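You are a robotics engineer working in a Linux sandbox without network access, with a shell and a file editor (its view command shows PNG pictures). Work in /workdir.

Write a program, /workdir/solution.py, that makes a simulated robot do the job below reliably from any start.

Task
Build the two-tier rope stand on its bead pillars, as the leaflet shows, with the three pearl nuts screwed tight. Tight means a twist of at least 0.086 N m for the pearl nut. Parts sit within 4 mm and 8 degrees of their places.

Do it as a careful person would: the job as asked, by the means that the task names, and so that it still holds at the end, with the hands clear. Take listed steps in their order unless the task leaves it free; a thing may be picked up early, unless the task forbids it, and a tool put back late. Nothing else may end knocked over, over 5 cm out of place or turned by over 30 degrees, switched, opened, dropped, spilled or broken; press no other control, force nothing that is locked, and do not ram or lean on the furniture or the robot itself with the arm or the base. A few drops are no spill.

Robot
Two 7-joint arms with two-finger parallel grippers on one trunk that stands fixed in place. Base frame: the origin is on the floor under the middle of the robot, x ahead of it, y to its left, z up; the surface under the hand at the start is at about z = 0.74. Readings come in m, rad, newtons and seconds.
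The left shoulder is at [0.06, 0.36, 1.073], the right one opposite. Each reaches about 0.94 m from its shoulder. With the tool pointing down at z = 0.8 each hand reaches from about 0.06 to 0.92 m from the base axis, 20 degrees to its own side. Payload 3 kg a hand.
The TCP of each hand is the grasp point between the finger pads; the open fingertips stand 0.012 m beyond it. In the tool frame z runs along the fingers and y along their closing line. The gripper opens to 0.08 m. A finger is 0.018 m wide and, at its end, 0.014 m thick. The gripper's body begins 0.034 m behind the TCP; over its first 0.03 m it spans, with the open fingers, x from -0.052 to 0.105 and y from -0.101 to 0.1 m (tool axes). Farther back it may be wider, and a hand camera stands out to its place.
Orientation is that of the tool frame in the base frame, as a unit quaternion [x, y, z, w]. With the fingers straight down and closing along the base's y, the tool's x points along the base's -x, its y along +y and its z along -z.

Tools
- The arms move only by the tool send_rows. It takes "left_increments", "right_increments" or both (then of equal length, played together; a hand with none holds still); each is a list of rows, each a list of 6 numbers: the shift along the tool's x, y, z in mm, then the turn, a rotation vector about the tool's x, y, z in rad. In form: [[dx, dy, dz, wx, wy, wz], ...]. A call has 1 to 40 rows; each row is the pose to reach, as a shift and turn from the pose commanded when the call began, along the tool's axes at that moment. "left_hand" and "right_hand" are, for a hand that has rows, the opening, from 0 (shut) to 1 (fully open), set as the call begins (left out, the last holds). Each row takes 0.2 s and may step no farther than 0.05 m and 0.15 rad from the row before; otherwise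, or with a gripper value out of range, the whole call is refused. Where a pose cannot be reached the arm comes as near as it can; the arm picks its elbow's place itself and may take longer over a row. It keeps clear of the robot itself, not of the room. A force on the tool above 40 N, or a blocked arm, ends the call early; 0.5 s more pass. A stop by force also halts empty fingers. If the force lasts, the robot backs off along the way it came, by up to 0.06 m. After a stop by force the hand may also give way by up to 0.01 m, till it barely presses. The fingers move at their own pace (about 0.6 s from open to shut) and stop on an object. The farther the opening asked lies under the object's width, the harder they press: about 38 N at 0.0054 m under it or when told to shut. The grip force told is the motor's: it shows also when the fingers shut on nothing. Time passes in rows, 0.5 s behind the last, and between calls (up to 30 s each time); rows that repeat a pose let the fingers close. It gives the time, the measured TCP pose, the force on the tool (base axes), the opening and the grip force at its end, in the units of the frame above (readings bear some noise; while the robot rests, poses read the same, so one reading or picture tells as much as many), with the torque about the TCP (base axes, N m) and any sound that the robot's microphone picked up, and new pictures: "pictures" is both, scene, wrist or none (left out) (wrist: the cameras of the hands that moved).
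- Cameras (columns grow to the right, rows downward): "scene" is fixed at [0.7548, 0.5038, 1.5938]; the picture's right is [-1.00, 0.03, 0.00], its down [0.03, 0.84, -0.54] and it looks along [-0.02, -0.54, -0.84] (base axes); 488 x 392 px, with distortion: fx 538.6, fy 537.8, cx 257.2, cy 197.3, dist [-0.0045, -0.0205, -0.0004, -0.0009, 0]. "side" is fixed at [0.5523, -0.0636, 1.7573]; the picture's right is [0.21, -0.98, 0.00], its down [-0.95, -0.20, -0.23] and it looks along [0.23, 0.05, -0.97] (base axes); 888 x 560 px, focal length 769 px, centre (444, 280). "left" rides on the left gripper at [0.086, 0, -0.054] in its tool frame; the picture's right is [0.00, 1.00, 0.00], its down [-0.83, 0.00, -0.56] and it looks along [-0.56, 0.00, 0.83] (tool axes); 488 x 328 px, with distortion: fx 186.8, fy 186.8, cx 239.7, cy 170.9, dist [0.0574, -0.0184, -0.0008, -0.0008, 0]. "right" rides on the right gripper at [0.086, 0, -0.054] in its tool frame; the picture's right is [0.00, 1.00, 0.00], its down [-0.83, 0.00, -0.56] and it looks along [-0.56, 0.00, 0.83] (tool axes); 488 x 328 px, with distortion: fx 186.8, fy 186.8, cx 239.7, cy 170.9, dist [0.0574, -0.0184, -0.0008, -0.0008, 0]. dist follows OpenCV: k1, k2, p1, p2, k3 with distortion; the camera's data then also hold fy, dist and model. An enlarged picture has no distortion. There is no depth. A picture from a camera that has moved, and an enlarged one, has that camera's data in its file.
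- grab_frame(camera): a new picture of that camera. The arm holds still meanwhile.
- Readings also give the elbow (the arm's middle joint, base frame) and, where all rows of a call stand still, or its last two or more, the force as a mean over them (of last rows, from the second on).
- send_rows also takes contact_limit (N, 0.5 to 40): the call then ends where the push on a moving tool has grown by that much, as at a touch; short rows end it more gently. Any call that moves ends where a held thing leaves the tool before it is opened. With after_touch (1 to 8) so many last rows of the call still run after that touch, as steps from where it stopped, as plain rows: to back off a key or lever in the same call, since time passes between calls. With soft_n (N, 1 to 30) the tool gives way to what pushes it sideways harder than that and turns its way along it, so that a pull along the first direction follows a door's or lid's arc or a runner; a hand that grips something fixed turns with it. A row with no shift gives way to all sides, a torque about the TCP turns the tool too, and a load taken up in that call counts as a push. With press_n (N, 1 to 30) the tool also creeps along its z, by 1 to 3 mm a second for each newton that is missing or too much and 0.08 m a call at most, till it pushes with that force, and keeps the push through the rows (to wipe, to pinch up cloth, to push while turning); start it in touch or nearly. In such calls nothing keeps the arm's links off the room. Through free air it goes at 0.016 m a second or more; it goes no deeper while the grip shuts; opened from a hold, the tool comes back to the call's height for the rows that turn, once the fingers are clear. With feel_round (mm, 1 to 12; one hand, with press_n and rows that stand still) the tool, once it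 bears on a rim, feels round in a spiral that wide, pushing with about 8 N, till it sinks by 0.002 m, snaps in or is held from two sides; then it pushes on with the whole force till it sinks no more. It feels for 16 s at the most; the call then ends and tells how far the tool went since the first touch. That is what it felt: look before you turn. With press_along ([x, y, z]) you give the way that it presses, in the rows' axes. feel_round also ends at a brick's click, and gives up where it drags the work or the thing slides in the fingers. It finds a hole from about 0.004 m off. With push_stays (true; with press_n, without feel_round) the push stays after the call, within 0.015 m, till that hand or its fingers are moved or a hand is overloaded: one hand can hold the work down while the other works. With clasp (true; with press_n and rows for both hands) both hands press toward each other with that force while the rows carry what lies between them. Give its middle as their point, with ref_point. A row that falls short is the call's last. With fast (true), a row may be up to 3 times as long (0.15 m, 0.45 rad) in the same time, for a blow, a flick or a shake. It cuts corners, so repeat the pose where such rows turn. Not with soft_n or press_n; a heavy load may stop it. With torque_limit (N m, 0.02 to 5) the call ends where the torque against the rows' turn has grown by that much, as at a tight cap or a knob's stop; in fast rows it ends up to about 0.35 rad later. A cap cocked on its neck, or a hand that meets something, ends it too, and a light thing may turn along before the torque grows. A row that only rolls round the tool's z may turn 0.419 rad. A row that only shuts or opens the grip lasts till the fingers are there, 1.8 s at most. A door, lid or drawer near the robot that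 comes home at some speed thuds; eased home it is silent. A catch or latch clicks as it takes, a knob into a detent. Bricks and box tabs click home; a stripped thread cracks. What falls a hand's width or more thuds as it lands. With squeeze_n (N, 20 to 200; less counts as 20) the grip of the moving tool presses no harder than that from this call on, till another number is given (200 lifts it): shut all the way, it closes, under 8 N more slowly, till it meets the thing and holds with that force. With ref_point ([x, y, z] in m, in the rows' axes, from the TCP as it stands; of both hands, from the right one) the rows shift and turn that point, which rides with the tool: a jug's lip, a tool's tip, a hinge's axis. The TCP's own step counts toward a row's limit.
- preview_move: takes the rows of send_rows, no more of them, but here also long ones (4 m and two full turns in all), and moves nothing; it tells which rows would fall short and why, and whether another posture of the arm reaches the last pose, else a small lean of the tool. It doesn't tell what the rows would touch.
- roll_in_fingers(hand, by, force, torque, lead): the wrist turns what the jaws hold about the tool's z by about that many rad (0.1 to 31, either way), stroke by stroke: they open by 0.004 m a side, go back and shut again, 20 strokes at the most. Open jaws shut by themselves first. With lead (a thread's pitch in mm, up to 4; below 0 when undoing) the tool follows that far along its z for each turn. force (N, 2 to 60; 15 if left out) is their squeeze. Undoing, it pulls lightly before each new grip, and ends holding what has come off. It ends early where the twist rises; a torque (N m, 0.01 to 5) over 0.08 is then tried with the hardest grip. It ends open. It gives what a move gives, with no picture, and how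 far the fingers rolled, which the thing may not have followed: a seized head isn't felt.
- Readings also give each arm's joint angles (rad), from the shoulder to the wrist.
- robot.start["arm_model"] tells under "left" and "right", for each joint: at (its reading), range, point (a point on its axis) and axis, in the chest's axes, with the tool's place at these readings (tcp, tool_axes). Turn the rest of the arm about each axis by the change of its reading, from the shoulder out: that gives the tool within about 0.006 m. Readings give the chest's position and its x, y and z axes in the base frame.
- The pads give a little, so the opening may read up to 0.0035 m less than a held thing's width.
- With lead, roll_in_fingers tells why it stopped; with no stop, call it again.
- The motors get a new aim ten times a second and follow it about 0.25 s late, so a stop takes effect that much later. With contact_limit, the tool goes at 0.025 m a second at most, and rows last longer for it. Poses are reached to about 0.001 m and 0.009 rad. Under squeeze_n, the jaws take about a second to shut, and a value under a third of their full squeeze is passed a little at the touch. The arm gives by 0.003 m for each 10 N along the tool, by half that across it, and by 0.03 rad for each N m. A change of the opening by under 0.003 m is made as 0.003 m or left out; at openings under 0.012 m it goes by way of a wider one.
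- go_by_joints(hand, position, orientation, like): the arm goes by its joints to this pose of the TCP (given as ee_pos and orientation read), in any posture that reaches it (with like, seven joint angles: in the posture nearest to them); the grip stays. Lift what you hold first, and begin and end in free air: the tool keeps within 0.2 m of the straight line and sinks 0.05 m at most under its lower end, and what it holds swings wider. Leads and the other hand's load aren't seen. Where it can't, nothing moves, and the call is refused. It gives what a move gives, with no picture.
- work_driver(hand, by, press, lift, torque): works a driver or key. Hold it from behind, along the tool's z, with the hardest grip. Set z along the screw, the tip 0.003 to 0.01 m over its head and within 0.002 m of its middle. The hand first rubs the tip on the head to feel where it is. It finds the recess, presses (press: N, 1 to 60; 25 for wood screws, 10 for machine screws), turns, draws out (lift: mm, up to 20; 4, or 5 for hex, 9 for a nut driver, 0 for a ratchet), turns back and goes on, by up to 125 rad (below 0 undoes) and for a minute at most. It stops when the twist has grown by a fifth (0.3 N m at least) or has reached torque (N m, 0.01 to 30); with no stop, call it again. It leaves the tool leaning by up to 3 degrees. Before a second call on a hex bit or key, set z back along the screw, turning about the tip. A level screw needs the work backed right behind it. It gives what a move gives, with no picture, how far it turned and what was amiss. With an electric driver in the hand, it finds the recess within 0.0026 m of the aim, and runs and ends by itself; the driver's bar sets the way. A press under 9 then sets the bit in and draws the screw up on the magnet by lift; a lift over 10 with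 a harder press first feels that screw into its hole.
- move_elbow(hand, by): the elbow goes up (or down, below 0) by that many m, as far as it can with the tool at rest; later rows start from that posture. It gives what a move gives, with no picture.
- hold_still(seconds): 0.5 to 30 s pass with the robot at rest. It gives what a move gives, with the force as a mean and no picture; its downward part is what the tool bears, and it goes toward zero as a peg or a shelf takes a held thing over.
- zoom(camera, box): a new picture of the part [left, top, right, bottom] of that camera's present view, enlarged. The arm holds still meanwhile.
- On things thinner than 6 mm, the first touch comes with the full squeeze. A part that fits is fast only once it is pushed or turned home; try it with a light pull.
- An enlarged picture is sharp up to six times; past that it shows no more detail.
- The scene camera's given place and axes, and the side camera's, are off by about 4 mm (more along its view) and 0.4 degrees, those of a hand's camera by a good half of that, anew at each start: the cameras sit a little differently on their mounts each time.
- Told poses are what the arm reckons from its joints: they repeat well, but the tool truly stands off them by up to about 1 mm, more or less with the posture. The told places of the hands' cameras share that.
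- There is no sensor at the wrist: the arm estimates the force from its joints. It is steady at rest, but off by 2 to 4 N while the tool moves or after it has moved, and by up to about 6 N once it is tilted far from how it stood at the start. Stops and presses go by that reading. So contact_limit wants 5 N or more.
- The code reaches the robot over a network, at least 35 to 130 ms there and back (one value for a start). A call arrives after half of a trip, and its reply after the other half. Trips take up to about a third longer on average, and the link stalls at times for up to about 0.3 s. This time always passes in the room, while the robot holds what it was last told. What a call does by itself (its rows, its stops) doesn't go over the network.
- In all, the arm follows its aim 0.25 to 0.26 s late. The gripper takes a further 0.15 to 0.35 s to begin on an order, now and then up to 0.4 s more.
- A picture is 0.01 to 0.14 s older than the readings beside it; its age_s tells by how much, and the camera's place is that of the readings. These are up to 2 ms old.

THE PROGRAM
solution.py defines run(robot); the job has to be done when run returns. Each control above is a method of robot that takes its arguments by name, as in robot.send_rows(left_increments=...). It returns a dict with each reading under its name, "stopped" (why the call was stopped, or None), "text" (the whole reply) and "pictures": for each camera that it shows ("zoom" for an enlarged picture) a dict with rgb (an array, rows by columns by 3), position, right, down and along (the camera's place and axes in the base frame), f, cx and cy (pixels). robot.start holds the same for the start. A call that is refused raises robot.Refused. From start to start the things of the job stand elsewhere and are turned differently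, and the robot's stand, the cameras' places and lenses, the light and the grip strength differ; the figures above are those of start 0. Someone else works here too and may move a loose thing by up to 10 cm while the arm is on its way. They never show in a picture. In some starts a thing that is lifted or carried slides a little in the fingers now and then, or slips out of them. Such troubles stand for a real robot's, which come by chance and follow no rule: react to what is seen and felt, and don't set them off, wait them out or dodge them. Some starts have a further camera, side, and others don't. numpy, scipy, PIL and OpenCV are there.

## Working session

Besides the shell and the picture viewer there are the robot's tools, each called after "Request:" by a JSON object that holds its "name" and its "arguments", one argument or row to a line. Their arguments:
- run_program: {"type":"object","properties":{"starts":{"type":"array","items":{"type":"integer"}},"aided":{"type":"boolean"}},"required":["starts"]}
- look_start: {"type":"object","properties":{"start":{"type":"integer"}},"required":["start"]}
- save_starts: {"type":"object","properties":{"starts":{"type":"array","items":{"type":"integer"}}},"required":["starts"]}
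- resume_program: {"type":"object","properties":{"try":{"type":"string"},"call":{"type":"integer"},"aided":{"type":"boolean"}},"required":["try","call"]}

Start 0 reads:
time: 0.0
left_ee_pos: [0.5638, 0.329, 1.0275]
left_orientation: [0.001, 1.0, 0.0, 0.0]
left_wrist_force: [0.0, 0.0, 0.0]
left_wrist_torque: [0.0, 0.0, 0.0]
left_width: 0.0802
left_grasp_force: 0.1
left_joint angles: [0.012, -0.079, 0.047, 2.279, 0.005, 0.939, 0.056]
left_elbow: [0.1182, 0.3551, 1.394]
right_ee_pos: [0.5524, -0.2113, 1.036]
right_orientation: [0.0, 1.0, 0.0, -0.001]
right_wrist_force: [0.0, 0.0, 0.0]
right_wrist_torque: [0.0, 0.0, 0.0]
right_width: 0.0802
right_grasp_force: 0.0
right_joint angles: [0.209, -0.059, 0.084, 2.234, 0.007, 0.967, 0.29]
right_elbow: [0.1211, -0.34, 1.3928]
chest position: [0.0002, -0.0001, 1.0731]
chest axes: [[1.0, -0.0004, 0.0], [0.0004, 1.0, 0.0], [0.0, 0.0, 1.0]]
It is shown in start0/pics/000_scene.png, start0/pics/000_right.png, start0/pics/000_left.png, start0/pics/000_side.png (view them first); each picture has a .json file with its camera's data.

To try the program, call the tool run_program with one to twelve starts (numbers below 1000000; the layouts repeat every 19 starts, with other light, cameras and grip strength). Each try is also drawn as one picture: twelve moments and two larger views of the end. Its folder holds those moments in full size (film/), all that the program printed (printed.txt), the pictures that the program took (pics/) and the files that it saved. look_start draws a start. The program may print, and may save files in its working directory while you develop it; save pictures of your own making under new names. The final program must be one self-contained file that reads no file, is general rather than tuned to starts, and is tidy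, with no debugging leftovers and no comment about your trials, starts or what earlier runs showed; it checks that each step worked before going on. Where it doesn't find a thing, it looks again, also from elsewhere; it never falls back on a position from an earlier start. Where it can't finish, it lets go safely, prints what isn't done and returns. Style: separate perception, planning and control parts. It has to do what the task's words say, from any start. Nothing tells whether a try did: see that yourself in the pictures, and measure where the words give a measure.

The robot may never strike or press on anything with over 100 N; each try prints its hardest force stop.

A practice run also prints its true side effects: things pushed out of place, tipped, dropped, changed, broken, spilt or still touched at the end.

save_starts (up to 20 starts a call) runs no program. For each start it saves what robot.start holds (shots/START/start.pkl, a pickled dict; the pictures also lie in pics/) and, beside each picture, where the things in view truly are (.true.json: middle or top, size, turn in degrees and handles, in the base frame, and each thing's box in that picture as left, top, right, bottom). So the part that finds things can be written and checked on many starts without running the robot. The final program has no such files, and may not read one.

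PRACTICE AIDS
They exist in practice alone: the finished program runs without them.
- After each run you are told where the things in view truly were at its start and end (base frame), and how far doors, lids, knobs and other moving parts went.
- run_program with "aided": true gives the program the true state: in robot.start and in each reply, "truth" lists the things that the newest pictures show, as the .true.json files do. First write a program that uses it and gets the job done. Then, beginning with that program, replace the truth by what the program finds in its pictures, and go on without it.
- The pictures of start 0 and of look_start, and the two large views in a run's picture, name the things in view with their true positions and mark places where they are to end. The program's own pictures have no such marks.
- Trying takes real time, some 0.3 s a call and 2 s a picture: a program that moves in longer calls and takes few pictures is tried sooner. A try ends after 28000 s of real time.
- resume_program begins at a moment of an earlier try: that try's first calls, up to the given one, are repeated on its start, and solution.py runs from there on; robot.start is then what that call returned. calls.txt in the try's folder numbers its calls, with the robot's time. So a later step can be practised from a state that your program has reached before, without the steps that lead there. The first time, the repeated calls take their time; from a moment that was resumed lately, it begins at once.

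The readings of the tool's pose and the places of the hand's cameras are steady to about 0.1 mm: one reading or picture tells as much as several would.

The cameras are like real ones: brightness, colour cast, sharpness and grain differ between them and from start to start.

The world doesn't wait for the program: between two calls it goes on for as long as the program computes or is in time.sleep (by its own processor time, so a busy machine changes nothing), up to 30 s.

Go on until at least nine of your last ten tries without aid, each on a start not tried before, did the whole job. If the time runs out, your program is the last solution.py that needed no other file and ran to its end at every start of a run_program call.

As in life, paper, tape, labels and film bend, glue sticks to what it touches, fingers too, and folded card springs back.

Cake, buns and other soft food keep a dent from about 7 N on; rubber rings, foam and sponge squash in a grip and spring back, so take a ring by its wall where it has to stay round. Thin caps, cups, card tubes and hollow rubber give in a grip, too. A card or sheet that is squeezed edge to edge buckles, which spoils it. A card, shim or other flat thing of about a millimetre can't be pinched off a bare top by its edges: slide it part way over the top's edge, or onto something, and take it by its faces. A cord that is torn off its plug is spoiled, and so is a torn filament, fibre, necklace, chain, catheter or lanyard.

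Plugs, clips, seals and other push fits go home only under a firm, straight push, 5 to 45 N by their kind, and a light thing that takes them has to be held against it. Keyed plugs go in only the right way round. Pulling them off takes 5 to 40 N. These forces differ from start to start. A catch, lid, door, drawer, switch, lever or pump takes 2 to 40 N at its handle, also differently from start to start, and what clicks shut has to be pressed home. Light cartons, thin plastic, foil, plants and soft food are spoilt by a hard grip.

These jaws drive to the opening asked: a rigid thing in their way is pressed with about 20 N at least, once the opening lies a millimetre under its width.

```bash
cd /workdir; ls -laR . | head -50; for f in start0/pics/*.json; do echo $f; cat $f; echo; done; nproc; free -g
```

```text
.:
total 16
drwxr-xr-x  4 agent agent 4096 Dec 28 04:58 .
drwxr-xr-x 22 root  root  4096 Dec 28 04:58 ..
drwxr-xr-x  2 agent agent 4096 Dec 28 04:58 pics
drwxr-xr-x  3 agent agent 4096 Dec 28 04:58 start0

./pics:
total 8
drwxr-xr-x 2 agent agent 4096 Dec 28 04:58 .
drwxr-xr-x 4 agent agent 4096 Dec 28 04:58 ..

./start0:
total 12
drwxr-xr-x 3 agent agent 4096 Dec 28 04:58 .
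drwxr-xr-x 4 agent agent 4096 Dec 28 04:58 ..
drwxr-xr-x 2 agent agent 4096 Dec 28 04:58 pics

./start0/pics:
total 1412
drwxr-xr-x 2 agent agent   4096 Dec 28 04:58 .
drwxr-xr-x 3 agent agent   4096 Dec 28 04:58 ..
-rw-r--r-- 1 agent agent    276 Jan  1  1970 000_left.json
-rw-r--r-- 1 agent agent 215400 Jan  1  1970 000_left.png
-rw-r--r-- 1 agent agent    277 Jan  1  1970 000_right.json
-rw-r--r-- 1 agent agent 208414 Jan  1  1970 000_right.png
-rw-r--r-- 1 agent agent    279 Jan  1  1970 000_scene.json
-rw-r--r-- 1 agent agent 299122 Jan  1  1970 000_scene.png
-rw-r--r-- 1 agent agent    198 Jan  1  1970 000_side.json
-rw-r--r-- 1 agent agent 691642 Jan  1  1970 000_side.png
start0/pics/000_left.json
{"position": [0.4785, 0.3286, 1.083], "right": [0.0038, 1.0, -0.0006], "down": [0.8267, -0.0028, 0.5627], "along": [0.5627, -0.0027, -0.8267], "f": 186.8, "cx": 239.7, "cy": 170.9, "fy": 186.8, "dist": [0.0574, -0.0184, -0.0008, -0.0008, 0], "model": "radial", "age_s": 0.044}
start0/pics/000_right.json
{"position": [0.4667, -0.2122, 1.0907], "right": [0.0029, 1.0, -0.0008], "down": [0.8275, -0.002, 0.5615], "along": [0.5615, -0.0023, -0.8275], "f": 186.8, "cx": 239.7, "cy": 170.9, "fy": 186.8, "dist": [0.0574, -0.0184, -0.0008, -0.0008, 0], "model": "radial", "age_s": 0.031}
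start0/pics/000_scene.json
{"position": [0.7548, 0.5038, 1.5938], "right": [-0.9995, 0.0322, 0.0], "down": [0.0272, 0.8437, -0.5362], "along": [-0.0173, -0.5359, -0.8441], "f": 538.6, "cx": 257.2, "cy": 197.3, "fy": 537.8, "dist": [-0.0045, -0.0205, -0.0004, -0.0009, 0], "model": "radial", "age_s": 0.047}
start0/pics/000_side.json
{"position": [0.5523, -0.0636, 1.7573], "right": [0.2075, -0.9782, 0.0], "down": [-0.9515, -0.2018, -0.2322], "along": [0.2272, 0.0482, -0.9727], "f": 769.3, "cx": 444.0, "cy": 280.0, "age_s": 0.09}
2
               total        used        free      shared  buff/cache   available
Mem:               3           0           3           0           0           3
Swap:              0           0           0
```

View /workdir/start0/pics/000_scene.png

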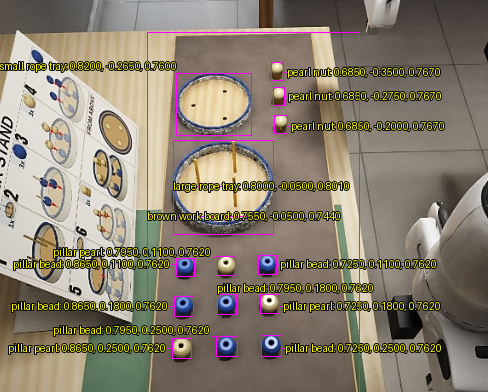

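View /workdir/start0/pics/000_side.png

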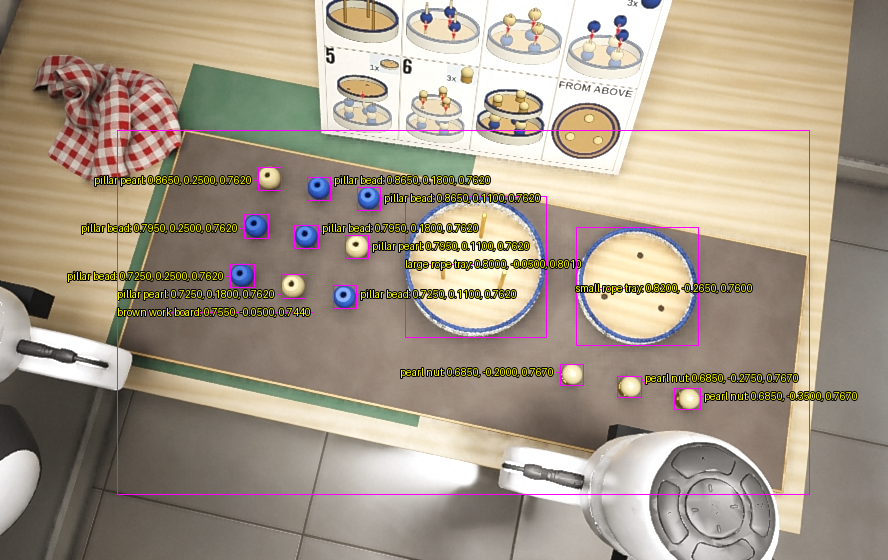

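View /workdir/start0/pics/000_left.png

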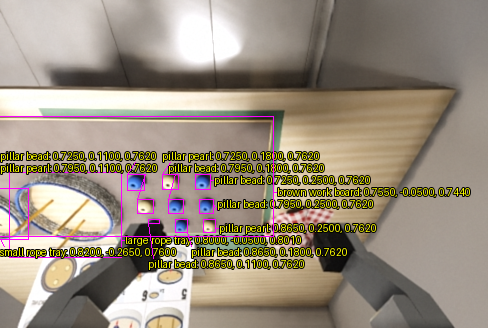

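View /workdir/start0/pics/000_right.png

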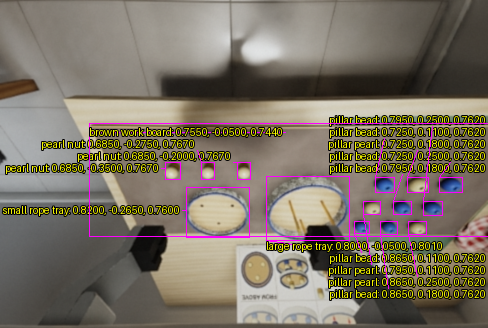

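Request:
{"name": "save_starts", "arguments": {
  "starts": [0,1,2,3,4,5,6,7,8,9,10,11,12,13,14,15,16,17,18]
}}

```text
shots/0: start.pkl, pics/000_scene.true.json, pics/000_right.true.json, pics/000_left.true.json, pics/000_side.true.json
shots/1: start.pkl, pics/000_scene.true.json, pics/000_right.true.json, pics/000_left.true.json, pics/000_side.true.json
shots/2: start.pkl, pics/000_scene.true.json, pics/000_right.true.json, pics/000_left.true.json, pics/000_side.true.json
shots/3: start.pkl, pics/000_scene.true.json, pics/000_right.true.json, pics/000_left.true.json, pics/000_side.true.json
shots/4: start.pkl, pics/000_scene.true.json, pics/000_right.true.json, pics/000_left.true.json, pics/000_side.true.json
shots/5: start.pkl, pics/000_scene.true.json, pics/000_right.true.json, pics/000_left.true.json, pics/000_side.true.json
shots/6: start.pkl, pics/000_scene.true.json, pics/000_right.true.json, pics/000_left.true.json, pics/000_side.true.json
shots/7: start.pkl, pics/000_scene.true.json, pics/000_right.true.json, pics/000_left.true.json, pics/000_side.true.json
shots/8: start.pkl, pics/000_scene.true.json, pics/000_right.true.json, pics/000_left.true.json, pics/000_side.true.json
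shots/9: start.pkl, pics/000_scene.true.json, pics/000_right.true.json, pics/000_left.true.json, pics/000_side.true.json
shots/10: start.pkl, pics/000_scene.true.json, pics/000_right.true.json, pics/000_left.true.json, pics/000_side.true.json
shots/11: start.pkl, pics/000_scene.true.json, pics/000_right.true.json, pics/000_left.true.json, pics/000_side.true.json
shots/12: start.pkl, pics/000_scene.true.json, pics/000_right.true.json, pics/000_left.true.json, pics/000_side.true.json
shots/13: start.pkl, pics/000_scene.true.json, pics/000_right.true.json, pics/000_left.true.json, pics/000_side.true.json
shots/14: start.pkl, pics/000_scene.true.json, pics/000_right.true.json, pics/000_left.true.json, pics/000_side.true.json
shots/15: start.pkl, pics/000_scene.true.json, pics/000_right.true.json, pics/000_left.true.json, pics/000_side.true.json
shots/16: start.pkl, pics/000_scene.true.json, pics/000_right.true.json, pics/000_left.true.json, pics/000_side.true.json
shots/17: start.pkl, pics/000_scene.true.json, pics/000_right.true.json, pics/000_left.true.json, pics/000_side.true.json
shots/18: start.pkl, pics/000_scene.true.json, pics/000_right.true.json, pics/000_left.true.json, pics/000_side.true.json
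```

```bash
cd /workdir; ls shots/0 shots/0/pics; cat shots/0/pics/000_side.true.json; python3 -c "
import pickle
s=pickle.load(open('shots/0/start.pkl','rb'))
for k,v in s.items():
    if k=='pictures':
        for c,p in v.items(): print(c,{a:(b if a!='rgb' else b.shape) for a,b in p.items()})
    else: print(k,repr(v))
"; python3 -V; python3 -c "import cv2,scipy,numpy;print(cv2.__version__,scipy.__version__,numpy.__version__)"; pip list 2>/dev/null
```

```text
shots/0:
pics
start.pkl

shots/0/pics:
000_left.json
000_left.png
000_left.true.json
000_right.json
000_right.png
000_right.true.json
000_scene.json
000_scene.png
000_scene.true.json
000_side.json
000_side.png
000_side.true.json
{"time_s": 0.0, "things": [{"name": "large rope tray", "centre": [0.8, -0.05, 0.801], "size": [0.184, 0.184, 0.104], "yaw": -90.0, "tilt": 0, "foot_top_z": [0.749, 0.852], "box": [405, 196, 546, 337]}, {"name": "small rope tray", "centre": [0.82, -0.265, 0.76], "size": [0.156, 0.156, 0.023], "yaw": -90.0, "tilt": 0, "foot_top_z": [0.749, 0.772], "box": [576, 227, 698, 345]}, {"name": "pillar bead", "centre": [0.865, 0.11, 0.762], "size": [0.03, 0.03, 0.026], "yaw": -90.0, "tilt": 0, "foot_top_z": [0.749, 0.775], "box": [357, 187, 380, 210]}, {"name": "pillar bead", "centre": [0.795, 0.18, 0.762], "size": [0.03, 0.03, 0.026], "yaw": -90.0, "tilt": 0, "foot_top_z": [0.749, 0.775], "box": [294, 225, 318, 248]}, {"name": "pillar bead", "centre": [0.725, 0.25, 0.762], "size": [0.03, 0.03, 0.026], "yaw": -90.0, "tilt": 0, "foot_top_z": [0.749, 0.775], "box": [230, 264, 254, 287]}, {"name": "pillar pearl", "centre": [0.795, 0.11, 0.762], "size": [0.03, 0.03, 0.026], "yaw": -90.0, "tilt": 0, "foot_top_z": [0.749, 0.775], "box": [345, 235, 368, 258]}, {"name": "pillar pearl", "centre": [0.725,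 0.18, 0.762], "size": [0.03, 0.03, 0.026], "yaw": -90.0, "tilt": 0, "foot_top_z": [0.749, 0.775], "box": [281, 274, 305, 298]}, {"name": "pillar pearl", "centre": [0.865, 0.25, 0.762], "size": [0.03, 0.03, 0.026], "yaw": -90.0, "tilt": 0, "foot_top_z": [0.749, 0.775], "box": [258, 167, 281, 190]}, {"name": "pillar bead", "centre": [0.725, 0.11, 0.762], "size": [0.03, 0.03, 0.026], "yaw": -90.0, "tilt": 0, "foot_top_z": [0.749, 0.775], "box": [333, 285, 356, 308]}, {"name": "pillar bead", "centre": [0.865, 0.18, 0.762], "size": [0.03, 0.03, 0.026], "yaw": -90.0, "tilt": 0, "foot_top_z": [0.749, 0.775], "box": [307, 177, 330, 200]}, {"name": "pillar bead", "centre": [0.795, 0.25, 0.762], "size": [0.03, 0.03, 0.026], "yaw": -90.0, "tilt": 0, "foot_top_z": [0.749, 0.775], "box": [244, 214, 268, 238]}, {"name": "pearl nut", "centre": [0.685, -0.2, 0.767], "size": [0.026, 0.025, 0.036], "yaw": -90.0, "tilt": 0, "foot_top_z": [0.749, 0.785], "box": [560, 364, 583, 385]}, {"name": "pearl nut", "centre": [0.685, -0.275, 0.767], "size": [0.026, 0.025, 0.036], "yaw": -90.0, "tilt": 0, "foot_top_z": [0.749, 0.785], "box": [617, 376, 641, 397]}, {"name": "pearl nut", "centre": [0.685, -0.35, 0.767], "size": [0.026, 0.025, 0.036], "yaw": -90.0, "tilt": 0, "foot_top_z": [0.749, 0.785], "box": [674, 388, 700, 409]}, {"name": "brown work board", "centre": [0.755, -0.05, 0.744], "size": [0.88, 0.32, 0.009], "yaw": -90.0, "tilt": 0, "foot_top_z": [0.74, 0.749], "box": [117, 130, 809, 494]}]}stopped None
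text 'time: 0.0\nleft_ee_pos: [0.5638, 0.329, 1.0275]\nleft_orientation: [0.001, 1.0, 0.0, 0.0]\nleft_wrist_force: [0.0, 0.0, 0.0]\nleft_wrist_torque: [0.0, 0.0, 0.0]\nleft_width: 0.0802\nleft_grasp_force: 0.1\nleft_joint angles: [0.012, -0.079, 0.047, 2.279, 0.005, 0.939, 0.056]\nleft_elbow: [0.1182, 0.3551, 1.394]\nright_ee_pos: [0.5524, -0.2113, 1.036]\nright_orientation: [0.0, 1.0, 0.0, -0.001]\nright_wrist_force: [0.0, 0.0, 0.0]\nright_wrist_torque: [0.0, 0.0, 0.0]\nright_width: 0.0802\nright_grasp_force: 0.0\nright_joint angles: [0.209, -0.059, 0.084, 2.234, 0.007, 0.967, 0.29]\nright_elbow: [0.1211, -0.34, 1.3928]\nchest position: [0.0002, -0.0001, 1.0731]\nchest axes: [[1.0, -0.0004, 0.0], [0.0004, 1.0, 0.0], [0.0, 0.0, 1.0]]'
time 0.0
left_ee_pos [0.5638, 0.329, 1.0275]
left_orientation [0.001, 1.0, 0.0, 0.0]
left_wrist_force [0.0, 0.0, 0.0]
left_wrist_torque [0.0, 0.0, 0.0]
left_width 0.0802
left_grasp_force 0.1
left_joint angles [0.012, -0.079, 0.047, 2.279, 0.005, 0.939, 0.056]
left_elbow [0.1182, 0.3551, 1.394]
right_ee_pos [0.5524, -0.2113, 1.036]
right_orientation [0.0, 1.0, 0.0, -0.001]
right_wrist_force [0.0, 0.0, 0.0]
right_wrist_torque [0.0, 0.0, 0.0]
right_width 0.0802
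right_grasp_force 0.0
right_joint angles [0.209, -0.059, 0.084, 2.234, 0.007, 0.967, 0.29]
right_elbow [0.1211, -0.34, 1.3928]
chest position [0.0002, -0.0001, 1.0731]
chest axes [[1.0, -0.0004, 0.0], [0.0004, 1.0, 0.0], [0.0, 0.0, 1.0]]
scene {'position': array([0.7548, 0.5038, 1.5938]), 'right': array([-0.9995,  0.0322,  0.    ]), 'down': array([ 0.0272,  0.8437, -0.5362]), 'along': array([-0.0173, -0.5359, -0.8441]), 'f': 538.6, 'cx': 257.2, 'cy': 197.3, 'fy': 537.8, 'dist': array([-0.0045, -0.0205, -0.0004, -0.0009,  0.    ]), 'model': 'radial', 'age_s': 0.047, 'rgb': (392, 488, 3)}
right {'position': array([ 0.4667, -0.2122,  1.0907]), 'right': array([ 2.9e-03,  1.0e+00, -8.0e-04]), 'down': array([ 0.8275, -0.002 ,  0.5615]), 'along': array([ 0.5615, -0.0023, -0.8275]), 'f': 186.8, 'cx': 239.7, 'cy': 170.9, 'fy': 186.8, 'dist': array([ 0.0574, -0.0184, -0.0008, -0.0008,  0.    ]), 'model': 'radial', 'age_s': 0.031, 'rgb': (328, 488, 3)}
left {'position': array([0.4785, 0.3286, 1.083 ]), 'right': array([ 3.8e-03,  1.0e+00, -6.0e-04]), 'down': array([ 0.8267, -0.0028,  0.5627]), 'along': array([ 0.5627, -0.0027, -0.8267]), 'f': 186.8, 'cx': 239.7, 'cy': 170.9, 'fy': 186.8, 'dist': array([ 0.0574, -0.0184, -0.0008, -0.0008,  0.    ]), 'model': 'radial', 'age_s': 0.044, 'rgb': (328, 488, 3)}
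side {'position': array([ 0.5523, -0.0636,  1.7573]), 'right': array([ 0.2075, -0.9782,  0.    ]), 'down': array([-0.9515, -0.2018, -0.2322]), 'along': array([ 0.2272,  0.0482, -0.9727]), 'f': 769.3, 'cx': 444.0, 'cy': 280.0, 'age_s': 0.09, 'rgb': (560, 888, 3)}
arm_model {'left': {'at': [0.01309, -0.07802, 0.04747, 2.27957, 0.00454, 0.93916, 0.05637], 'range': [[-2.86234, 2.86234], [-1.72788, 1.72788], [-2.86234, 2.86234], [0.10472, 3.03687], [-2.86234, 2.86234], [-0.57596, 3.12414], [-3.64774, 2.07694]], 'point': [[0.06, 0.36, 0.0], [0.06, 0.36, 0.0], [0.0354, 0.3603, 0.315], [0.1175, 0.3553, 0.3215], [0.4756, 0.3343, 0.1615], [0.4756, 0.3343, 0.1615], [0.5635, 0.3292, 0.0546]], 'axis': [[0.0, 0.0, -1.0], [0.0131, 0.9999, 0.0], [0.0779, -0.001, -0.997], [0.0603, 0.9982, 0.0037], [-0.8061, 0.0465, 0.5899], [0.0577, 0.9983, 0.0001], [-0.0007, -0.0001, 1.0]], 'slides': [False, False, False, False, False, False, False], 'tcp': [0.5636, 0.3292, -0.0454], 'tool_axes': [[-1.0, 0.0014, -0.0007], [0.0014, 1.0, 0.0001], [0.0007, 0.0001, -1.0]]}, 'right': {'at': [0.20874, -0.05864, 0.08378, 2.2335, 0.00646, 0.96726, 0.2892], 'range': [[-2.86234, 2.86234], [-1.72788, 1.72788], [-2.86234, 2.86234], [0.10472, 3.03687], [-2.86234, 2.86234], [-0.57596, 3.12414], [-3.64774, 2.07694]], 'point': [[0.06, -0.36, 0.0], [0.06, -0.36, 0.0], [0.0419, -0.3638, 0.3155], [0.1208, -0.3401, 0.3203], [0.4684, -0.2362, 0.1699], [0.4684, -0.2362, 0.1699], [0.5527, -0.2111, 0.0629]], 'axis': [[0.0, 0.0, 1.0], [-0.2073, 0.9783, 0.0], [-0.0573, -0.0121, 0.9983], [-0.2882, 0.9575, -0.0049], [0.7887, 0.2345, -0.5683], [-0.2847, 0.9586, 0.0004], [-0.0009, 0.0001, -1.0]], 'slides': [False, False, False, False, False, False, False], 'tcp': [0.5526, -0.2111, -0.0371], 'tool_axes': [[-1.0, 0.0005, 0.0009], [0.0004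, 1.0, 0.0001], [-0.0009, 0.0001, -1.0]]}}
Python 3.13.15
4.12.0 1.16.1 2.3.5
```

```bash
cd /workdir; mkdir -p dev view; cat > dev/mont.py <<'E'
import pickle,cv2,numpy as np,json,glob
S={i:pickle.load(open(f'shots/{i}/start.pkl','rb')) for i in range(19)}
for cam in ['scene','side']:
    ims=[]
    for i in range(19):
        p=S[i]['pictures'].get(cam)
        if p is None: print(i,'no',cam); continue
        im=p['rgb'][:,:,::-1].copy()
        print(i,cam,im.shape,np.round(p['position'],2),np.round(p['along'],2),p['f'])
        h,w=im.shape[:2]; s=min(500/w,400/h)
        im=cv2.resize(im,None,fx=s,fy=s,interpolation=cv2.INTER_AREA)
        c=np.zeros((400,500,3),np.uint8); c[:im.shape[0],:im.shape[1]]=im
        cv2.putText(c,str(i),(5,25),0,0.9,(0,0,255),2); ims.append(c)
    while len(ims)%4: ims.append(np.zeros_like(ims[0]))
    rows=[np.hstack(ims[k:k+4]) for k in range(0,len(ims),4)]
    cv2.imwrite(f'view/m_{cam}_a.png',np.vstack(rows[:3])); cv2.imwrite(f'view/m_{cam}_b.png',np.vstack(rows[3:]))
for i in range(19):
    th={}
    for f in glob.glob(f'shots/{i}/pics/*.true.json'):
        for t in json.load(open(f))['things']:
            th[(t['name'],tuple(t['centre']))]=t
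    print('---',i,S[i]['left_ee_pos'],S[i]['right_ee_pos'],S[i]['chest position'], S[i]['pictures']['left']['rgb'].shape, S[i]['pictures']['left']['f'])
    names=sorted(set(k[0] for k in th))
    for n in names:
        L=[t for k,t in th.items() if k[0]==n]
        print('  ',n,L[0]['size'],L[0]['foot_top_z'],[ (t['centre'][:2],t['yaw']) for t in L])
E
python3 dev/mont.py
```

```text
0 scene (392, 488, 3) [0.75 0.5  1.59] [-0.02 -0.54 -0.84] 538.6
1 scene (392, 488, 3) [1.   0.53 1.46] [-0.34 -0.6  -0.72] 413.6
2 scene (392, 488, 3) [0.58 0.47 1.57] [ 0.21 -0.53 -0.82] 522.3
3 scene (392, 488, 3) [0.73 0.53 1.53] [ 0.04 -0.6  -0.8 ] 507.7
4 scene (392, 488, 3) [ 0.52 -0.76  1.52] [ 0.24  0.69 -0.68] 512.6
5 scene (392, 488, 3) [ 0.68 -0.65  1.52] [ 0.07  0.64 -0.76] 436.6
6 scene (392, 488, 3) [0.52 0.49 1.54] [ 0.27 -0.55 -0.79] 517.2
7 scene (392, 488, 3) [ 0.49 -0.55  1.56] [ 0.28  0.54 -0.79] 438.3
8 scene (392, 488, 3) [ 0.56 -0.76  1.37] [ 0.23  0.77 -0.59] 480.7
9 scene (392, 488, 3) [ 0.28 -0.62  1.33] [ 0.46  0.68 -0.57] 505.0
10 scene (392, 488, 3) [ 0.41 -0.68  1.41] [ 0.34  0.7  -0.63] 471.8
11 scene (392, 488, 3) [ 1.2  -0.56  1.39] [-0.55  0.61 -0.57] 493.0
12 scene (392, 488, 3) [ 0.75 -0.66  1.46] [ 0.07  0.68 -0.73] 427.5
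13 scene (392, 488, 3) [0.95 0.52 1.5 ] [-0.28 -0.59 -0.76] 413.4
14 scene (392, 488, 3) [0.99 0.52 1.47] [-0.32 -0.6  -0.74] 430.8
15 scene (392, 488, 3) [ 0.61 -0.63  1.56] [ 0.17  0.6  -0.78] 444.8
16 scene (392, 488, 3) [ 0.59 -0.75  1.35] [ 0.16  0.78 -0.6 ] 457.6
17 scene (392, 488, 3) [ 0.83 -0.74  1.38] [-0.09  0.8  -0.6 ] 427.2
18 scene (392, 488, 3) [ 0.5  -1.    1.62] [ 0.23  0.75 -0.62] 544.8
0 side (560, 888, 3) [ 0.55 -0.06  1.76] [ 0.23  0.05 -0.97] 769.3
1 side (560, 888, 3) [0.48 0.07 1.71] [ 0.24 -0.1  -0.97] 634.5
2 side (560, 888, 3) [ 0.74 -0.14  1.77] [ 0.02  0.09 -1.  ] 639.4
3 side (560, 888, 3) [ 0.56 -0.03  1.76] [ 0.17 -0.01 -0.98] 713.8
4 side (560, 888, 3) [0.38 0.15 1.96] [ 0.3  -0.15 -0.94] 769.3
5 side (560, 888, 3) [0.53 0.01 1.74] [ 0.2  -0.06 -0.98] 635.8
6 side (560, 888, 3) [ 0.95 -0.14  1.73] [-0.31  0.13 -0.94] 639.4
7 side (560, 888, 3) [1.   0.13 1.7 ] [-0.34 -0.14 -0.93] 593.6
8 side (560, 888, 3) [ 0.57 -0.09  1.77] [ 0.19  0.12 -0.97] 745.8
9 side (560, 888, 3) [ 0.58 -0.1   1.75] [ 0.15  0.14 -0.98] 679.1
10 side (560, 888, 3) [ 0.67 -0.01  1.78] [ 0.04 -0.03 -1.  ] 589.9
11 side (560, 888, 3) [0.54 0.01 1.75] [ 0.17 -0.04 -0.99] 665.3
12 side (560, 888, 3) [0.33 0.22 2.02] [ 0.32 -0.2  -0.93] 769.3
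13 side (560, 888, 3) [ 0.56 -0.2   1.74] [ 0.17  0.21 -0.96] 635.5
14 side (560, 888, 3) [ 0.58 -0.14  1.75] [ 0.13  0.16 -0.98] 619.0
15 side (560, 888, 3) [0.44 0.08 1.73] [ 0.31 -0.11 -0.94] 667.1
16 side (560, 888, 3) [0.58 0.02 1.75] [ 0.15 -0.05 -0.99] 637.7
17 side (560, 888, 3) [0.52 0.15 1.74] [ 0.22 -0.11 -0.97] 651.4
18 side (560, 888, 3) [ 0.57 -0.26  1.74] [ 0.16  0.25 -0.96] 626.6
--- 0 [0.5638, 0.329, 1.0275] [0.5524, -0.2113, 1.036] [0.0002, -0.0001, 1.0731] (328, 488, 3) 186.8
   brown work board [0.88, 0.32, 0.009] [0.74, 0.749] [([0.755, -0.05], -90.0)]
   large rope tray [0.184, 0.184, 0.104] [0.749, 0.852] [([0.8, -0.05], -90.0)]
   pearl nut [0.026, 0.025, 0.036] [0.749, 0.785] [([0.685, -0.2], -90.0), ([0.685, -0.275], -90.0), ([0.685, -0.35], -90.0)]
   pillar bead [0.03, 0.03, 0.026] [0.749, 0.775] [([0.865, 0.11], -90.0), ([0.795, 0.18], -90.0), ([0.725, 0.25], -90.0), ([0.725, 0.11], -90.0), ([0.865, 0.18], -90.0), ([0.795, 0.25], -90.0)]
   pillar pearl [0.03, 0.03, 0.026] [0.749, 0.775] [([0.795, 0.11], -90.0), ([0.725, 0.18], -90.0), ([0.865, 0.25], -90.0)]
   small rope tray [0.156, 0.156, 0.023] [0.749, 0.772] [([0.82, -0.265], -90.0)]
--- 1 [0.6275, 0.2937, 1.0254] [0.5268, -0.2443, 1.0392] [-0.0, -0.0003, 1.073] (328, 488, 3) 186.8
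   brown work board [0.88, 0.32, 0.009] [0.74, 0.749] [([0.755, -0.05], -90.0)]
   large rope tray [0.184, 0.184, 0.104] [0.749, 0.852] [([0.8, -0.05], -90.0)]
   pearl nut [0.026, 0.025, 0.036] [0.749, 0.785] [([0.685, -0.2], -90.0), ([0.685, -0.275], -90.0), ([0.685, -0.35], -90.0)]
   pillar bead [0.03, 0.03, 0.026] [0.749, 0.775] [([0.865, 0.11], -90.0), ([0.795, 0.18], -90.0), ([0.725, 0.25], -90.0), ([0.725, 0.11], -90.0), ([0.865, 0.18], -90.0), ([0.795, 0.25], -90.0)]
   pillar pearl [0.03, 0.03, 0.026] [0.749, 0.775] [([0.795, 0.11], -90.0), ([0.725, 0.18], -90.0), ([0.865, 0.25], -90.0)]
   small rope tray [0.156, 0.156, 0.023] [0.749, 0.772] [([0.82, -0.265], -90.0)]
--- 2 [0.5152, 0.2013, 1.0428] [0.5767, -0.1942, 1.0691] [-0.0001, 0.0003, 1.0729] (328, 488, 3) 186.8
   brown work board [0.88, 0.32, 0.009] [0.74, 0.749] [([0.759, -0.063], -90.0)]
   large rope tray [0.184, 0.184, 0.104] [0.749, 0.852] [([0.804, -0.062], -90.0)]
   pearl nut [0.026, 0.025, 0.036] [0.749, 0.785] [([0.689, -0.213], -90.0), ([0.689, -0.288], -90.0), ([0.69, -0.363], -90.0)]
   pillar bead [0.03, 0.03, 0.026] [0.749, 0.775] [([0.868, 0.098], -90.0), ([0.798, 0.168], -90.0), ([0.727, 0.237], -90.0), ([0.728, 0.097], -90.0), ([0.868, 0.168], -90.0), ([0.797, 0.238], -90.0)]
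   pillar pearl [0.03, 0.03, 0.026] [0.749, 0.775] [([0.798, 0.098], -90.0), ([0.728, 0.167], -90.0), ([0.867, 0.238], -90.0)]
   small rope tray [0.156, 0.156, 0.023] [0.749, 0.772] [([0.824, -0.277], -90.0)]
--- 3 [0.5564, 0.2108, 1.086] [0.5837, -0.2678, 1.0497] [0.0002, 0.0, 1.073] (328, 488, 3) 186.8
   brown work board [0.88, 0.32, 0.009] [0.74, 0.749] [([0.755, -0.05], -90.0)]
   large rope tray [0.184, 0.184, 0.104] [0.749, 0.852] [([0.8, -0.05], -90.0)]
   pearl nut [0.026, 0.025, 0.036] [0.749, 0.785] [([0.685, -0.2], -90.0), ([0.685, -0.275], -90.0), ([0.685, -0.35], -90.0)]
   pillar bead [0.03, 0.03, 0.026] [0.749, 0.775] [([0.865, 0.11], -90.0), ([0.795, 0.18], -90.0), ([0.725, 0.25], -90.0), ([0.725, 0.11], -90.0), ([0.865, 0.18], -90.0), ([0.795, 0.25], -90.0)]
   pillar pearl [0.03, 0.03, 0.026] [0.749, 0.775] [([0.795, 0.11], -90.0), ([0.725, 0.18], -90.0), ([0.865, 0.25], -90.0)]
   small rope tray [0.156, 0.156, 0.023] [0.749, 0.772] [([0.82, -0.265], -90.0)]
--- 4 [0.2777, 0.5778, 1.1092] [0.4995, -0.1943, 1.0175] [-0.0, -0.0, 1.0729] (328, 488, 3) 186.8
   brown work board [0.88, 0.32, 0.009] [0.74, 0.749] [([0.755, -0.05], -90.0)]
   large rope tray [0.184, 0.184, 0.104] [0.749, 0.852] [([0.8, -0.05], -90.0)]
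   pearl nut [0.026, 0.025, 0.036] [0.749, 0.785] [([0.685, -0.2], -90.0), ([0.685, -0.275], -90.0), ([0.685, -0.35], -90.0)]
   pillar bead [0.03, 0.03, 0.026] [0.749, 0.775] [([0.865, 0.11], -90.0), ([0.795, 0.18], -90.0), ([0.725, 0.25], -90.0), ([0.725, 0.11], -90.0), ([0.865, 0.18], -90.0), ([0.795, 0.25], -90.0)]
   pillar pearl [0.03, 0.03, 0.026] [0.749, 0.775] [([0.795, 0.11], -90.0), ([0.725, 0.18], -90.0), ([0.865, 0.25], -90.0)]
   small rope tray [0.156, 0.156, 0.023] [0.749, 0.772] [([0.82, -0.265], -90.0)]
--- 5 [0.509, 0.1977, 1.0111] [0.4749, -0.2048, 0.9931] [0.0001, 0.0, 1.0731] (328, 488, 3) 186.8
   brown work board [0.88, 0.32, 0.009] [0.74, 0.749] [([0.742, -0.062], -90.0)]
   large rope tray [0.184, 0.184, 0.104] [0.749, 0.852] [([0.787, -0.062], -90.0)]
   pearl nut [0.026, 0.025, 0.036] [0.749, 0.785] [([0.672, -0.212], -90.0), ([0.672, -0.287], -90.0), ([0.672, -0.362], -90.0)]
   pillar bead [0.03, 0.03, 0.026] [0.749, 0.775] [([0.852, 0.098], -90.0), ([0.782, 0.168], -90.0), ([0.712, 0.238], -90.0), ([0.712, 0.098], -90.0), ([0.852, 0.168], -90.0), ([0.782, 0.238], -90.0)]
   pillar pearl [0.03, 0.03, 0.026] [0.749, 0.775] [([0.782, 0.098], -90.0), ([0.712, 0.168], -90.0), ([0.852, 0.238], -90.0)]
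   small rope tray [0.156, 0.156, 0.023] [0.749, 0.772] [([0.807, -0.277], -90.0)]
--- 6 [0.5295, 0.1848, 1.0988] [0.611, -0.2861, 1.0176] [-0.0, 0.0, 1.073] (328, 488, 3) 186.8
   brown work board [0.88, 0.32, 0.009] [0.74, 0.749] [([0.744, -0.059], -89.0)]
   large rope tray [0.184, 0.184, 0.104] [0.749, 0.852] [([0.789, -0.059], -89.0)]
   pearl nut [0.026, 0.025, 0.036] [0.749, 0.785] [([0.676, -0.21], -89.0), ([0.677, -0.285], -89.0), ([0.678, -0.36], -89.0)]
   pillar bead [0.03, 0.03, 0.026] [0.749, 0.775] [([0.851, 0.102], -89.0), ([0.78, 0.171], -89.0), ([0.709, 0.24], -89.0), ([0.711, 0.1], -89.0), ([0.85, 0.172], -89.0), ([0.779, 0.241], -89.0)]
   pillar pearl [0.03, 0.03, 0.026] [0.749, 0.775] [([0.781, 0.101], -89.0), ([0.71, 0.17], -89.0), ([0.849, 0.242], -89.0)]
   small rope tray [0.156, 0.156, 0.023] [0.749, 0.772] [([0.812, -0.273], -89.0)]
--- 7 [0.6097, 0.2287, 0.9971] [0.4835, -0.2189, 1.0383] [0.0001, 0.0, 1.073] (328, 488, 3) 186.8
   brown work board [0.88, 0.32, 0.009] [0.74, 0.749] [([0.755, -0.05], -90.0)]
   large rope tray [0.184, 0.184, 0.104] [0.749, 0.852] [([0.8, -0.05], -90.0)]
   pearl nut [0.026, 0.025, 0.036] [0.749, 0.785] [([0.685, -0.2], -90.0), ([0.685, -0.275], -90.0), ([0.685, -0.35], -90.0)]
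   pillar bead [0.03, 0.03, 0.026] [0.749, 0.775] [([0.865, 0.11], -90.0), ([0.795, 0.18], -90.0), ([0.725, 0.25], -90.0), ([0.725, 0.11], -90.0), ([0.865, 0.18], -90.0), ([0.795, 0.25], -90.0)]
   pillar pearl [0.03, 0.03, 0.026] [0.749, 0.775] [([0.795, 0.11], -90.0), ([0.725, 0.18], -90.0), ([0.865, 0.25], -90.0)]
   small rope tray [0.156, 0.156, 0.023] [0.749, 0.772] [([0.82, -0.265], -90.0)]
--- 8 [0.4608, 0.2466, 1.0107] [0.4716, -0.2181, 1.0323] [-0.0001, -0.0001, 1.0729] (328, 488, 3) 186.8
   brown work board [0.88, 0.32, 0.009] [0.74, 0.749] [([0.755, -0.05], -90.0)]
   large rope tray [0.184, 0.184, 0.104] [0.749, 0.852] [([0.8, -0.05], -90.0)]
   pearl nut [0.026, 0.025, 0.036] [0.749, 0.785] [([0.685, -0.2], -90.0), ([0.685, -0.275], -90.0), ([0.685, -0.35], -90.0)]
   pillar bead [0.03, 0.03, 0.026] [0.749, 0.775] [([0.865, 0.11], -90.0), ([0.795, 0.18], -90.0), ([0.725, 0.25], -90.0), ([0.725, 0.11], -90.0), ([0.865, 0.18], -90.0), ([0.795, 0.25], -90.0)]
   pillar pearl [0.03, 0.03, 0.026] [0.749, 0.775] [([0.795, 0.11], -90.0), ([0.725, 0.18], -90.0), ([0.865, 0.25], -90.0)]
   small rope tray [0.156, 0.156, 0.023] [0.749, 0.772] [([0.82, -0.265], -90.0)]
--- 9 [0.5607, 0.2915, 1.0455] [0.5591, -0.2027, 1.0889] [-0.0001, -0.0001, 1.073] (328, 488, 3) 186.8
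   brown work board [0.88, 0.32, 0.009] [0.74, 0.749] [([0.75, -0.054], -89.0)]
   large rope tray [0.184, 0.184, 0.104] [0.749, 0.852] [([0.795, -0.053], -89.0)]
   pearl nut [0.026, 0.025, 0.036] [0.749, 0.785] [([0.683, -0.205], -89.0), ([0.684, -0.28], -89.0), ([0.686, -0.355], -89.0)]
   pillar bead [0.03, 0.03, 0.026] [0.749, 0.775] [([0.857, 0.108], -89.0), ([0.786, 0.177], -89.0), ([0.715, 0.246], -89.0), ([0.717, 0.106], -89.0), ([0.856, 0.178], -89.0), ([0.785, 0.247], -89.0)]
   pillar pearl [0.03, 0.03, 0.026] [0.749, 0.775] [([0.787, 0.107], -89.0), ([0.716, 0.176], -89.0), ([0.855, 0.248], -89.0)]
   small rope tray [0.156, 0.156, 0.023] [0.749, 0.772] [([0.819, -0.267], -89.0)]
--- 10 [0.4735, 0.2153, 1.0851] [0.5049, -0.2018, 1.0434] [0.0001, -0.0001, 1.0729] (328, 488, 3) 186.8
   brown work board [0.88, 0.32, 0.009] [0.74, 0.749] [([0.753, -0.056], -90.0)]
   large rope tray [0.184, 0.184, 0.104] [0.749, 0.852] [([0.798, -0.056], -90.0)]
   pearl nut [0.026, 0.025, 0.036] [0.749, 0.785] [([0.682, -0.206], -90.0), ([0.682, -0.281], -90.0), ([0.682, -0.356], -90.0)]
   pillar bead [0.03, 0.03, 0.026] [0.749, 0.775] [([0.863, 0.104], -90.0), ([0.793, 0.174], -90.0), ([0.723, 0.244], -90.0), ([0.723, 0.104], -90.0), ([0.863, 0.174], -90.0), ([0.793, 0.244], -90.0)]
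   pillar pearl [0.03, 0.03, 0.026] [0.749, 0.775] [([0.793, 0.104], -90.0), ([0.723, 0.174], -90.0), ([0.863, 0.244], -90.0)]
   small rope tray [0.156, 0.156, 0.023] [0.749, 0.772] [([0.817, -0.271], -90.0)]
--- 11 [0.5899, 0.2592, 1.0772] [0.5693, -0.2298, 1.0187] [0.0001, -0.0, 1.073] (328, 488, 3) 186.8
   brown work board [0.88, 0.32, 0.009] [0.74, 0.749] [([0.755, -0.05], -90.0)]
   large rope tray [0.184, 0.184, 0.104] [0.749, 0.852] [([0.8, -0.05], -90.0)]
   pearl nut [0.026, 0.025, 0.036] [0.749, 0.785] [([0.685, -0.2], -90.0), ([0.685, -0.275], -90.0), ([0.685, -0.35], -90.0)]
   pillar bead [0.03, 0.03, 0.026] [0.749, 0.775] [([0.865, 0.11], -90.0), ([0.795, 0.18], -90.0), ([0.725, 0.25], -90.0), ([0.725, 0.11], -90.0), ([0.865, 0.18], -90.0), ([0.795, 0.25], -90.0)]
   pillar pearl [0.03, 0.03, 0.026] [0.749, 0.775] [([0.795, 0.11], -90.0), ([0.725, 0.18], -90.0), ([0.865, 0.25], -90.0)]
   small rope tray [0.156, 0.156, 0.023] [0.749, 0.772] [([0.82, -0.265], -90.0)]
--- 12 [0.5818, 0.326, 1.0018] [0.6053, -0.2535, 1.095] [0.0, -0.0001, 1.0731] (328, 488, 3) 186.8
   brown work board [0.88, 0.32, 0.009] [0.74, 0.749] [([0.74, -0.05], -90.0)]
   large rope tray [0.184, 0.184, 0.104] [0.749, 0.852] [([0.785, -0.05], -90.0)]
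   pearl nut [0.026, 0.025, 0.036] [0.749, 0.785] [([0.67, -0.2], -90.0), ([0.67, -0.275], -90.0), ([0.67, -0.35], -90.0)]
   pillar bead [0.03, 0.03, 0.026] [0.749, 0.775] [([0.85, 0.11], -90.0), ([0.78, 0.18], -90.0), ([0.71, 0.25], -90.0), ([0.71, 0.11], -90.0), ([0.85, 0.18], -90.0), ([0.78, 0.25], -90.0)]
   pillar pearl [0.03, 0.03, 0.026] [0.749, 0.775] [([0.78, 0.11], -90.0), ([0.71, 0.18], -90.0), ([0.85, 0.25], -90.0)]
   small rope tray [0.156, 0.156, 0.023] [0.749, 0.772] [([0.805, -0.265], -90.0)]
--- 13 [0.5496, 0.2558, 1.028] [0.6178, -0.1889, 1.0811] [-0.0, -0.0, 1.073] (328, 488, 3) 186.8
   brown work board [0.88, 0.32, 0.009] [0.74, 0.749] [([0.755, -0.05], -90.0)]
   large rope tray [0.184, 0.184, 0.104] [0.749, 0.852] [([0.8, -0.05], -90.0)]
   pearl nut [0.026, 0.025, 0.036] [0.749, 0.785] [([0.685, -0.2], -90.0), ([0.685, -0.275], -90.0), ([0.685, -0.35], -90.0)]
   pillar bead [0.03, 0.03, 0.026] [0.749, 0.775] [([0.865, 0.11], -90.0), ([0.795, 0.18], -90.0), ([0.725, 0.25], -90.0), ([0.725, 0.11], -90.0), ([0.865, 0.18], -90.0), ([0.795, 0.25], -90.0)]
   pillar pearl [0.03, 0.03, 0.026] [0.749, 0.775] [([0.795, 0.11], -90.0), ([0.725, 0.18], -90.0), ([0.865, 0.25], -90.0)]
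   small rope tray [0.156, 0.156, 0.023] [0.749, 0.772] [([0.82, -0.265], -90.0)]
--- 14 [0.5384, 0.2039, 1.0144] [0.5398, -0.2343, 1.0194] [0.0, 0.0001, 1.0729] (328, 488, 3) 186.8
   brown work board [0.88, 0.32, 0.009] [0.74, 0.749] [([0.743, -0.051], -90.0)]
   large rope tray [0.184, 0.184, 0.104] [0.749, 0.852] [([0.788, -0.051], -90.0)]
   pearl nut [0.026, 0.025, 0.036] [0.749, 0.785] [([0.672, -0.2], -90.0), ([0.672, -0.275], -90.0), ([0.671, -0.35], -90.0)]
   pillar bead [0.03, 0.03, 0.026] [0.749, 0.775] [([0.854, 0.109], -90.0), ([0.785, 0.179], -90.0), ([0.715, 0.249], -90.0), ([0.714, 0.109], -90.0), ([0.855, 0.179], -90.0), ([0.785, 0.249], -90.0)]
   pillar pearl [0.03, 0.03, 0.026] [0.749, 0.775] [([0.784, 0.109], -90.0), ([0.715, 0.179], -90.0), ([0.855, 0.249], -90.0)]
   small rope tray [0.156, 0.156, 0.023] [0.749, 0.772] [([0.807, -0.266], -90.0)]
--- 15 [0.4778, 0.2516, 1.0619] [0.5131, -0.1502, 1.0653] [0.0001, -0.0001, 1.0729] (328, 488, 3) 186.8
   brown work board [0.88, 0.32, 0.009] [0.74, 0.749] [([0.755, -0.05], -90.0)]
   large rope tray [0.184, 0.184, 0.104] [0.749, 0.852] [([0.8, -0.05], -90.0)]
   pearl nut [0.026, 0.025, 0.036] [0.749, 0.785] [([0.685, -0.2], -90.0), ([0.685, -0.275], -90.0), ([0.685, -0.35], -90.0)]
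   pillar bead [0.03, 0.03, 0.026] [0.749, 0.775] [([0.865, 0.11], -90.0), ([0.795, 0.18], -90.0), ([0.725, 0.25], -90.0), ([0.725, 0.11], -90.0), ([0.865, 0.18], -90.0), ([0.795, 0.25], -90.0)]
   pillar pearl [0.03, 0.03, 0.026] [0.749, 0.775] [([0.795, 0.11], -90.0), ([0.725, 0.18], -90.0), ([0.865, 0.25], -90.0)]
   small rope tray [0.156, 0.156, 0.023] [0.749, 0.772] [([0.82, -0.265], -90.0)]
--- 16 [0.6121, 0.2869, 1.0809] [0.576, -0.1767, 1.0482] [-0.0, -0.0001, 1.0731] (328, 488, 3) 186.8
   brown work board [0.88, 0.32, 0.009] [0.74, 0.749] [([0.755, -0.062], -91.0)]
   large rope tray [0.184, 0.184, 0.104] [0.749, 0.852] [([0.8, -0.063], -91.0)]
   pearl nut [0.026, 0.025, 0.036] [0.749, 0.785] [([0.684, -0.212], -91.0), ([0.683, -0.287], -91.0), ([0.682, -0.362], -91.0)]
   pillar bead [0.03, 0.03, 0.026] [0.749, 0.775] [([0.867, 0.096], -91.0), ([0.798, 0.167], -91.0), ([0.728, 0.238], -91.0), ([0.727, 0.098], -91.0), ([0.868, 0.166], -91.0), ([0.798, 0.237], -91.0)]
   pillar pearl [0.03, 0.03, 0.026] [0.749, 0.775] [([0.797, 0.097], -91.0), ([0.728, 0.168], -91.0), ([0.868, 0.236], -91.0)]
   small rope tray [0.156, 0.156, 0.023] [0.749, 0.772] [([0.818, -0.278], -91.0)]
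--- 17 [0.5422, 0.2903, 1.0765] [0.5974, -0.1747, 1.0283] [0.0001, -0.0, 1.073] (328, 488, 3) 186.8
   brown work board [0.88, 0.32, 0.009] [0.74, 0.749] [([0.744, -0.055], -90.0)]
   large rope tray [0.184, 0.184, 0.104] [0.749, 0.852] [([0.789, -0.055], -90.0)]
   pearl nut [0.026, 0.025, 0.036] [0.749, 0.785] [([0.673, -0.204], -90.0), ([0.673, -0.279], -90.0), ([0.672, -0.354], -90.0)]
   pillar bead [0.03, 0.03, 0.026] [0.749, 0.775] [([0.855, 0.105], -90.0), ([0.785, 0.175], -90.0), ([0.716, 0.246], -90.0), ([0.715, 0.106], -90.0), ([0.855, 0.175], -90.0), ([0.786, 0.245], -90.0)]
   pillar pearl [0.03, 0.03, 0.026] [0.749, 0.775] [([0.785, 0.105], -90.0), ([0.715, 0.176], -90.0), ([0.856, 0.245], -90.0)]
   small rope tray [0.156, 0.156, 0.023] [0.749, 0.772] [([0.808, -0.27], -90.0)]
--- 18 [0.5738, 0.2905, 1.1003] [0.5809, -0.1665, 0.9979] [-0.0002, -0.0001, 1.0732] (328, 488, 3) 186.8
   brown work board [0.88, 0.32, 0.009] [0.74, 0.749] [([0.75, -0.054], -90.0)]
   large rope tray [0.184, 0.184, 0.104] [0.749, 0.852] [([0.795, -0.054], -90.0)]
   pearl nut [0.026, 0.025, 0.036] [0.749, 0.785] [([0.679, -0.204], -90.0), ([0.678, -0.279], -90.0), ([0.678, -0.354], -90.0)]
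   pillar bead [0.03, 0.03, 0.026] [0.749, 0.775] [([0.861, 0.105], -90.0), ([0.791, 0.176], -90.0), ([0.722, 0.246], -90.0), ([0.721, 0.106], -90.0), ([0.861, 0.175], -90.0), ([0.792, 0.246], -90.0)]
   pillar pearl [0.03, 0.03, 0.026] [0.749, 0.775] [([0.791, 0.106], -90.0), ([0.721, 0.176], -90.0), ([0.862, 0.245], -90.0)]
   small rope tray [0.156, 0.156, 0.023] [0.749, 0.772] [([0.813, -0.269], -90.0)]
```

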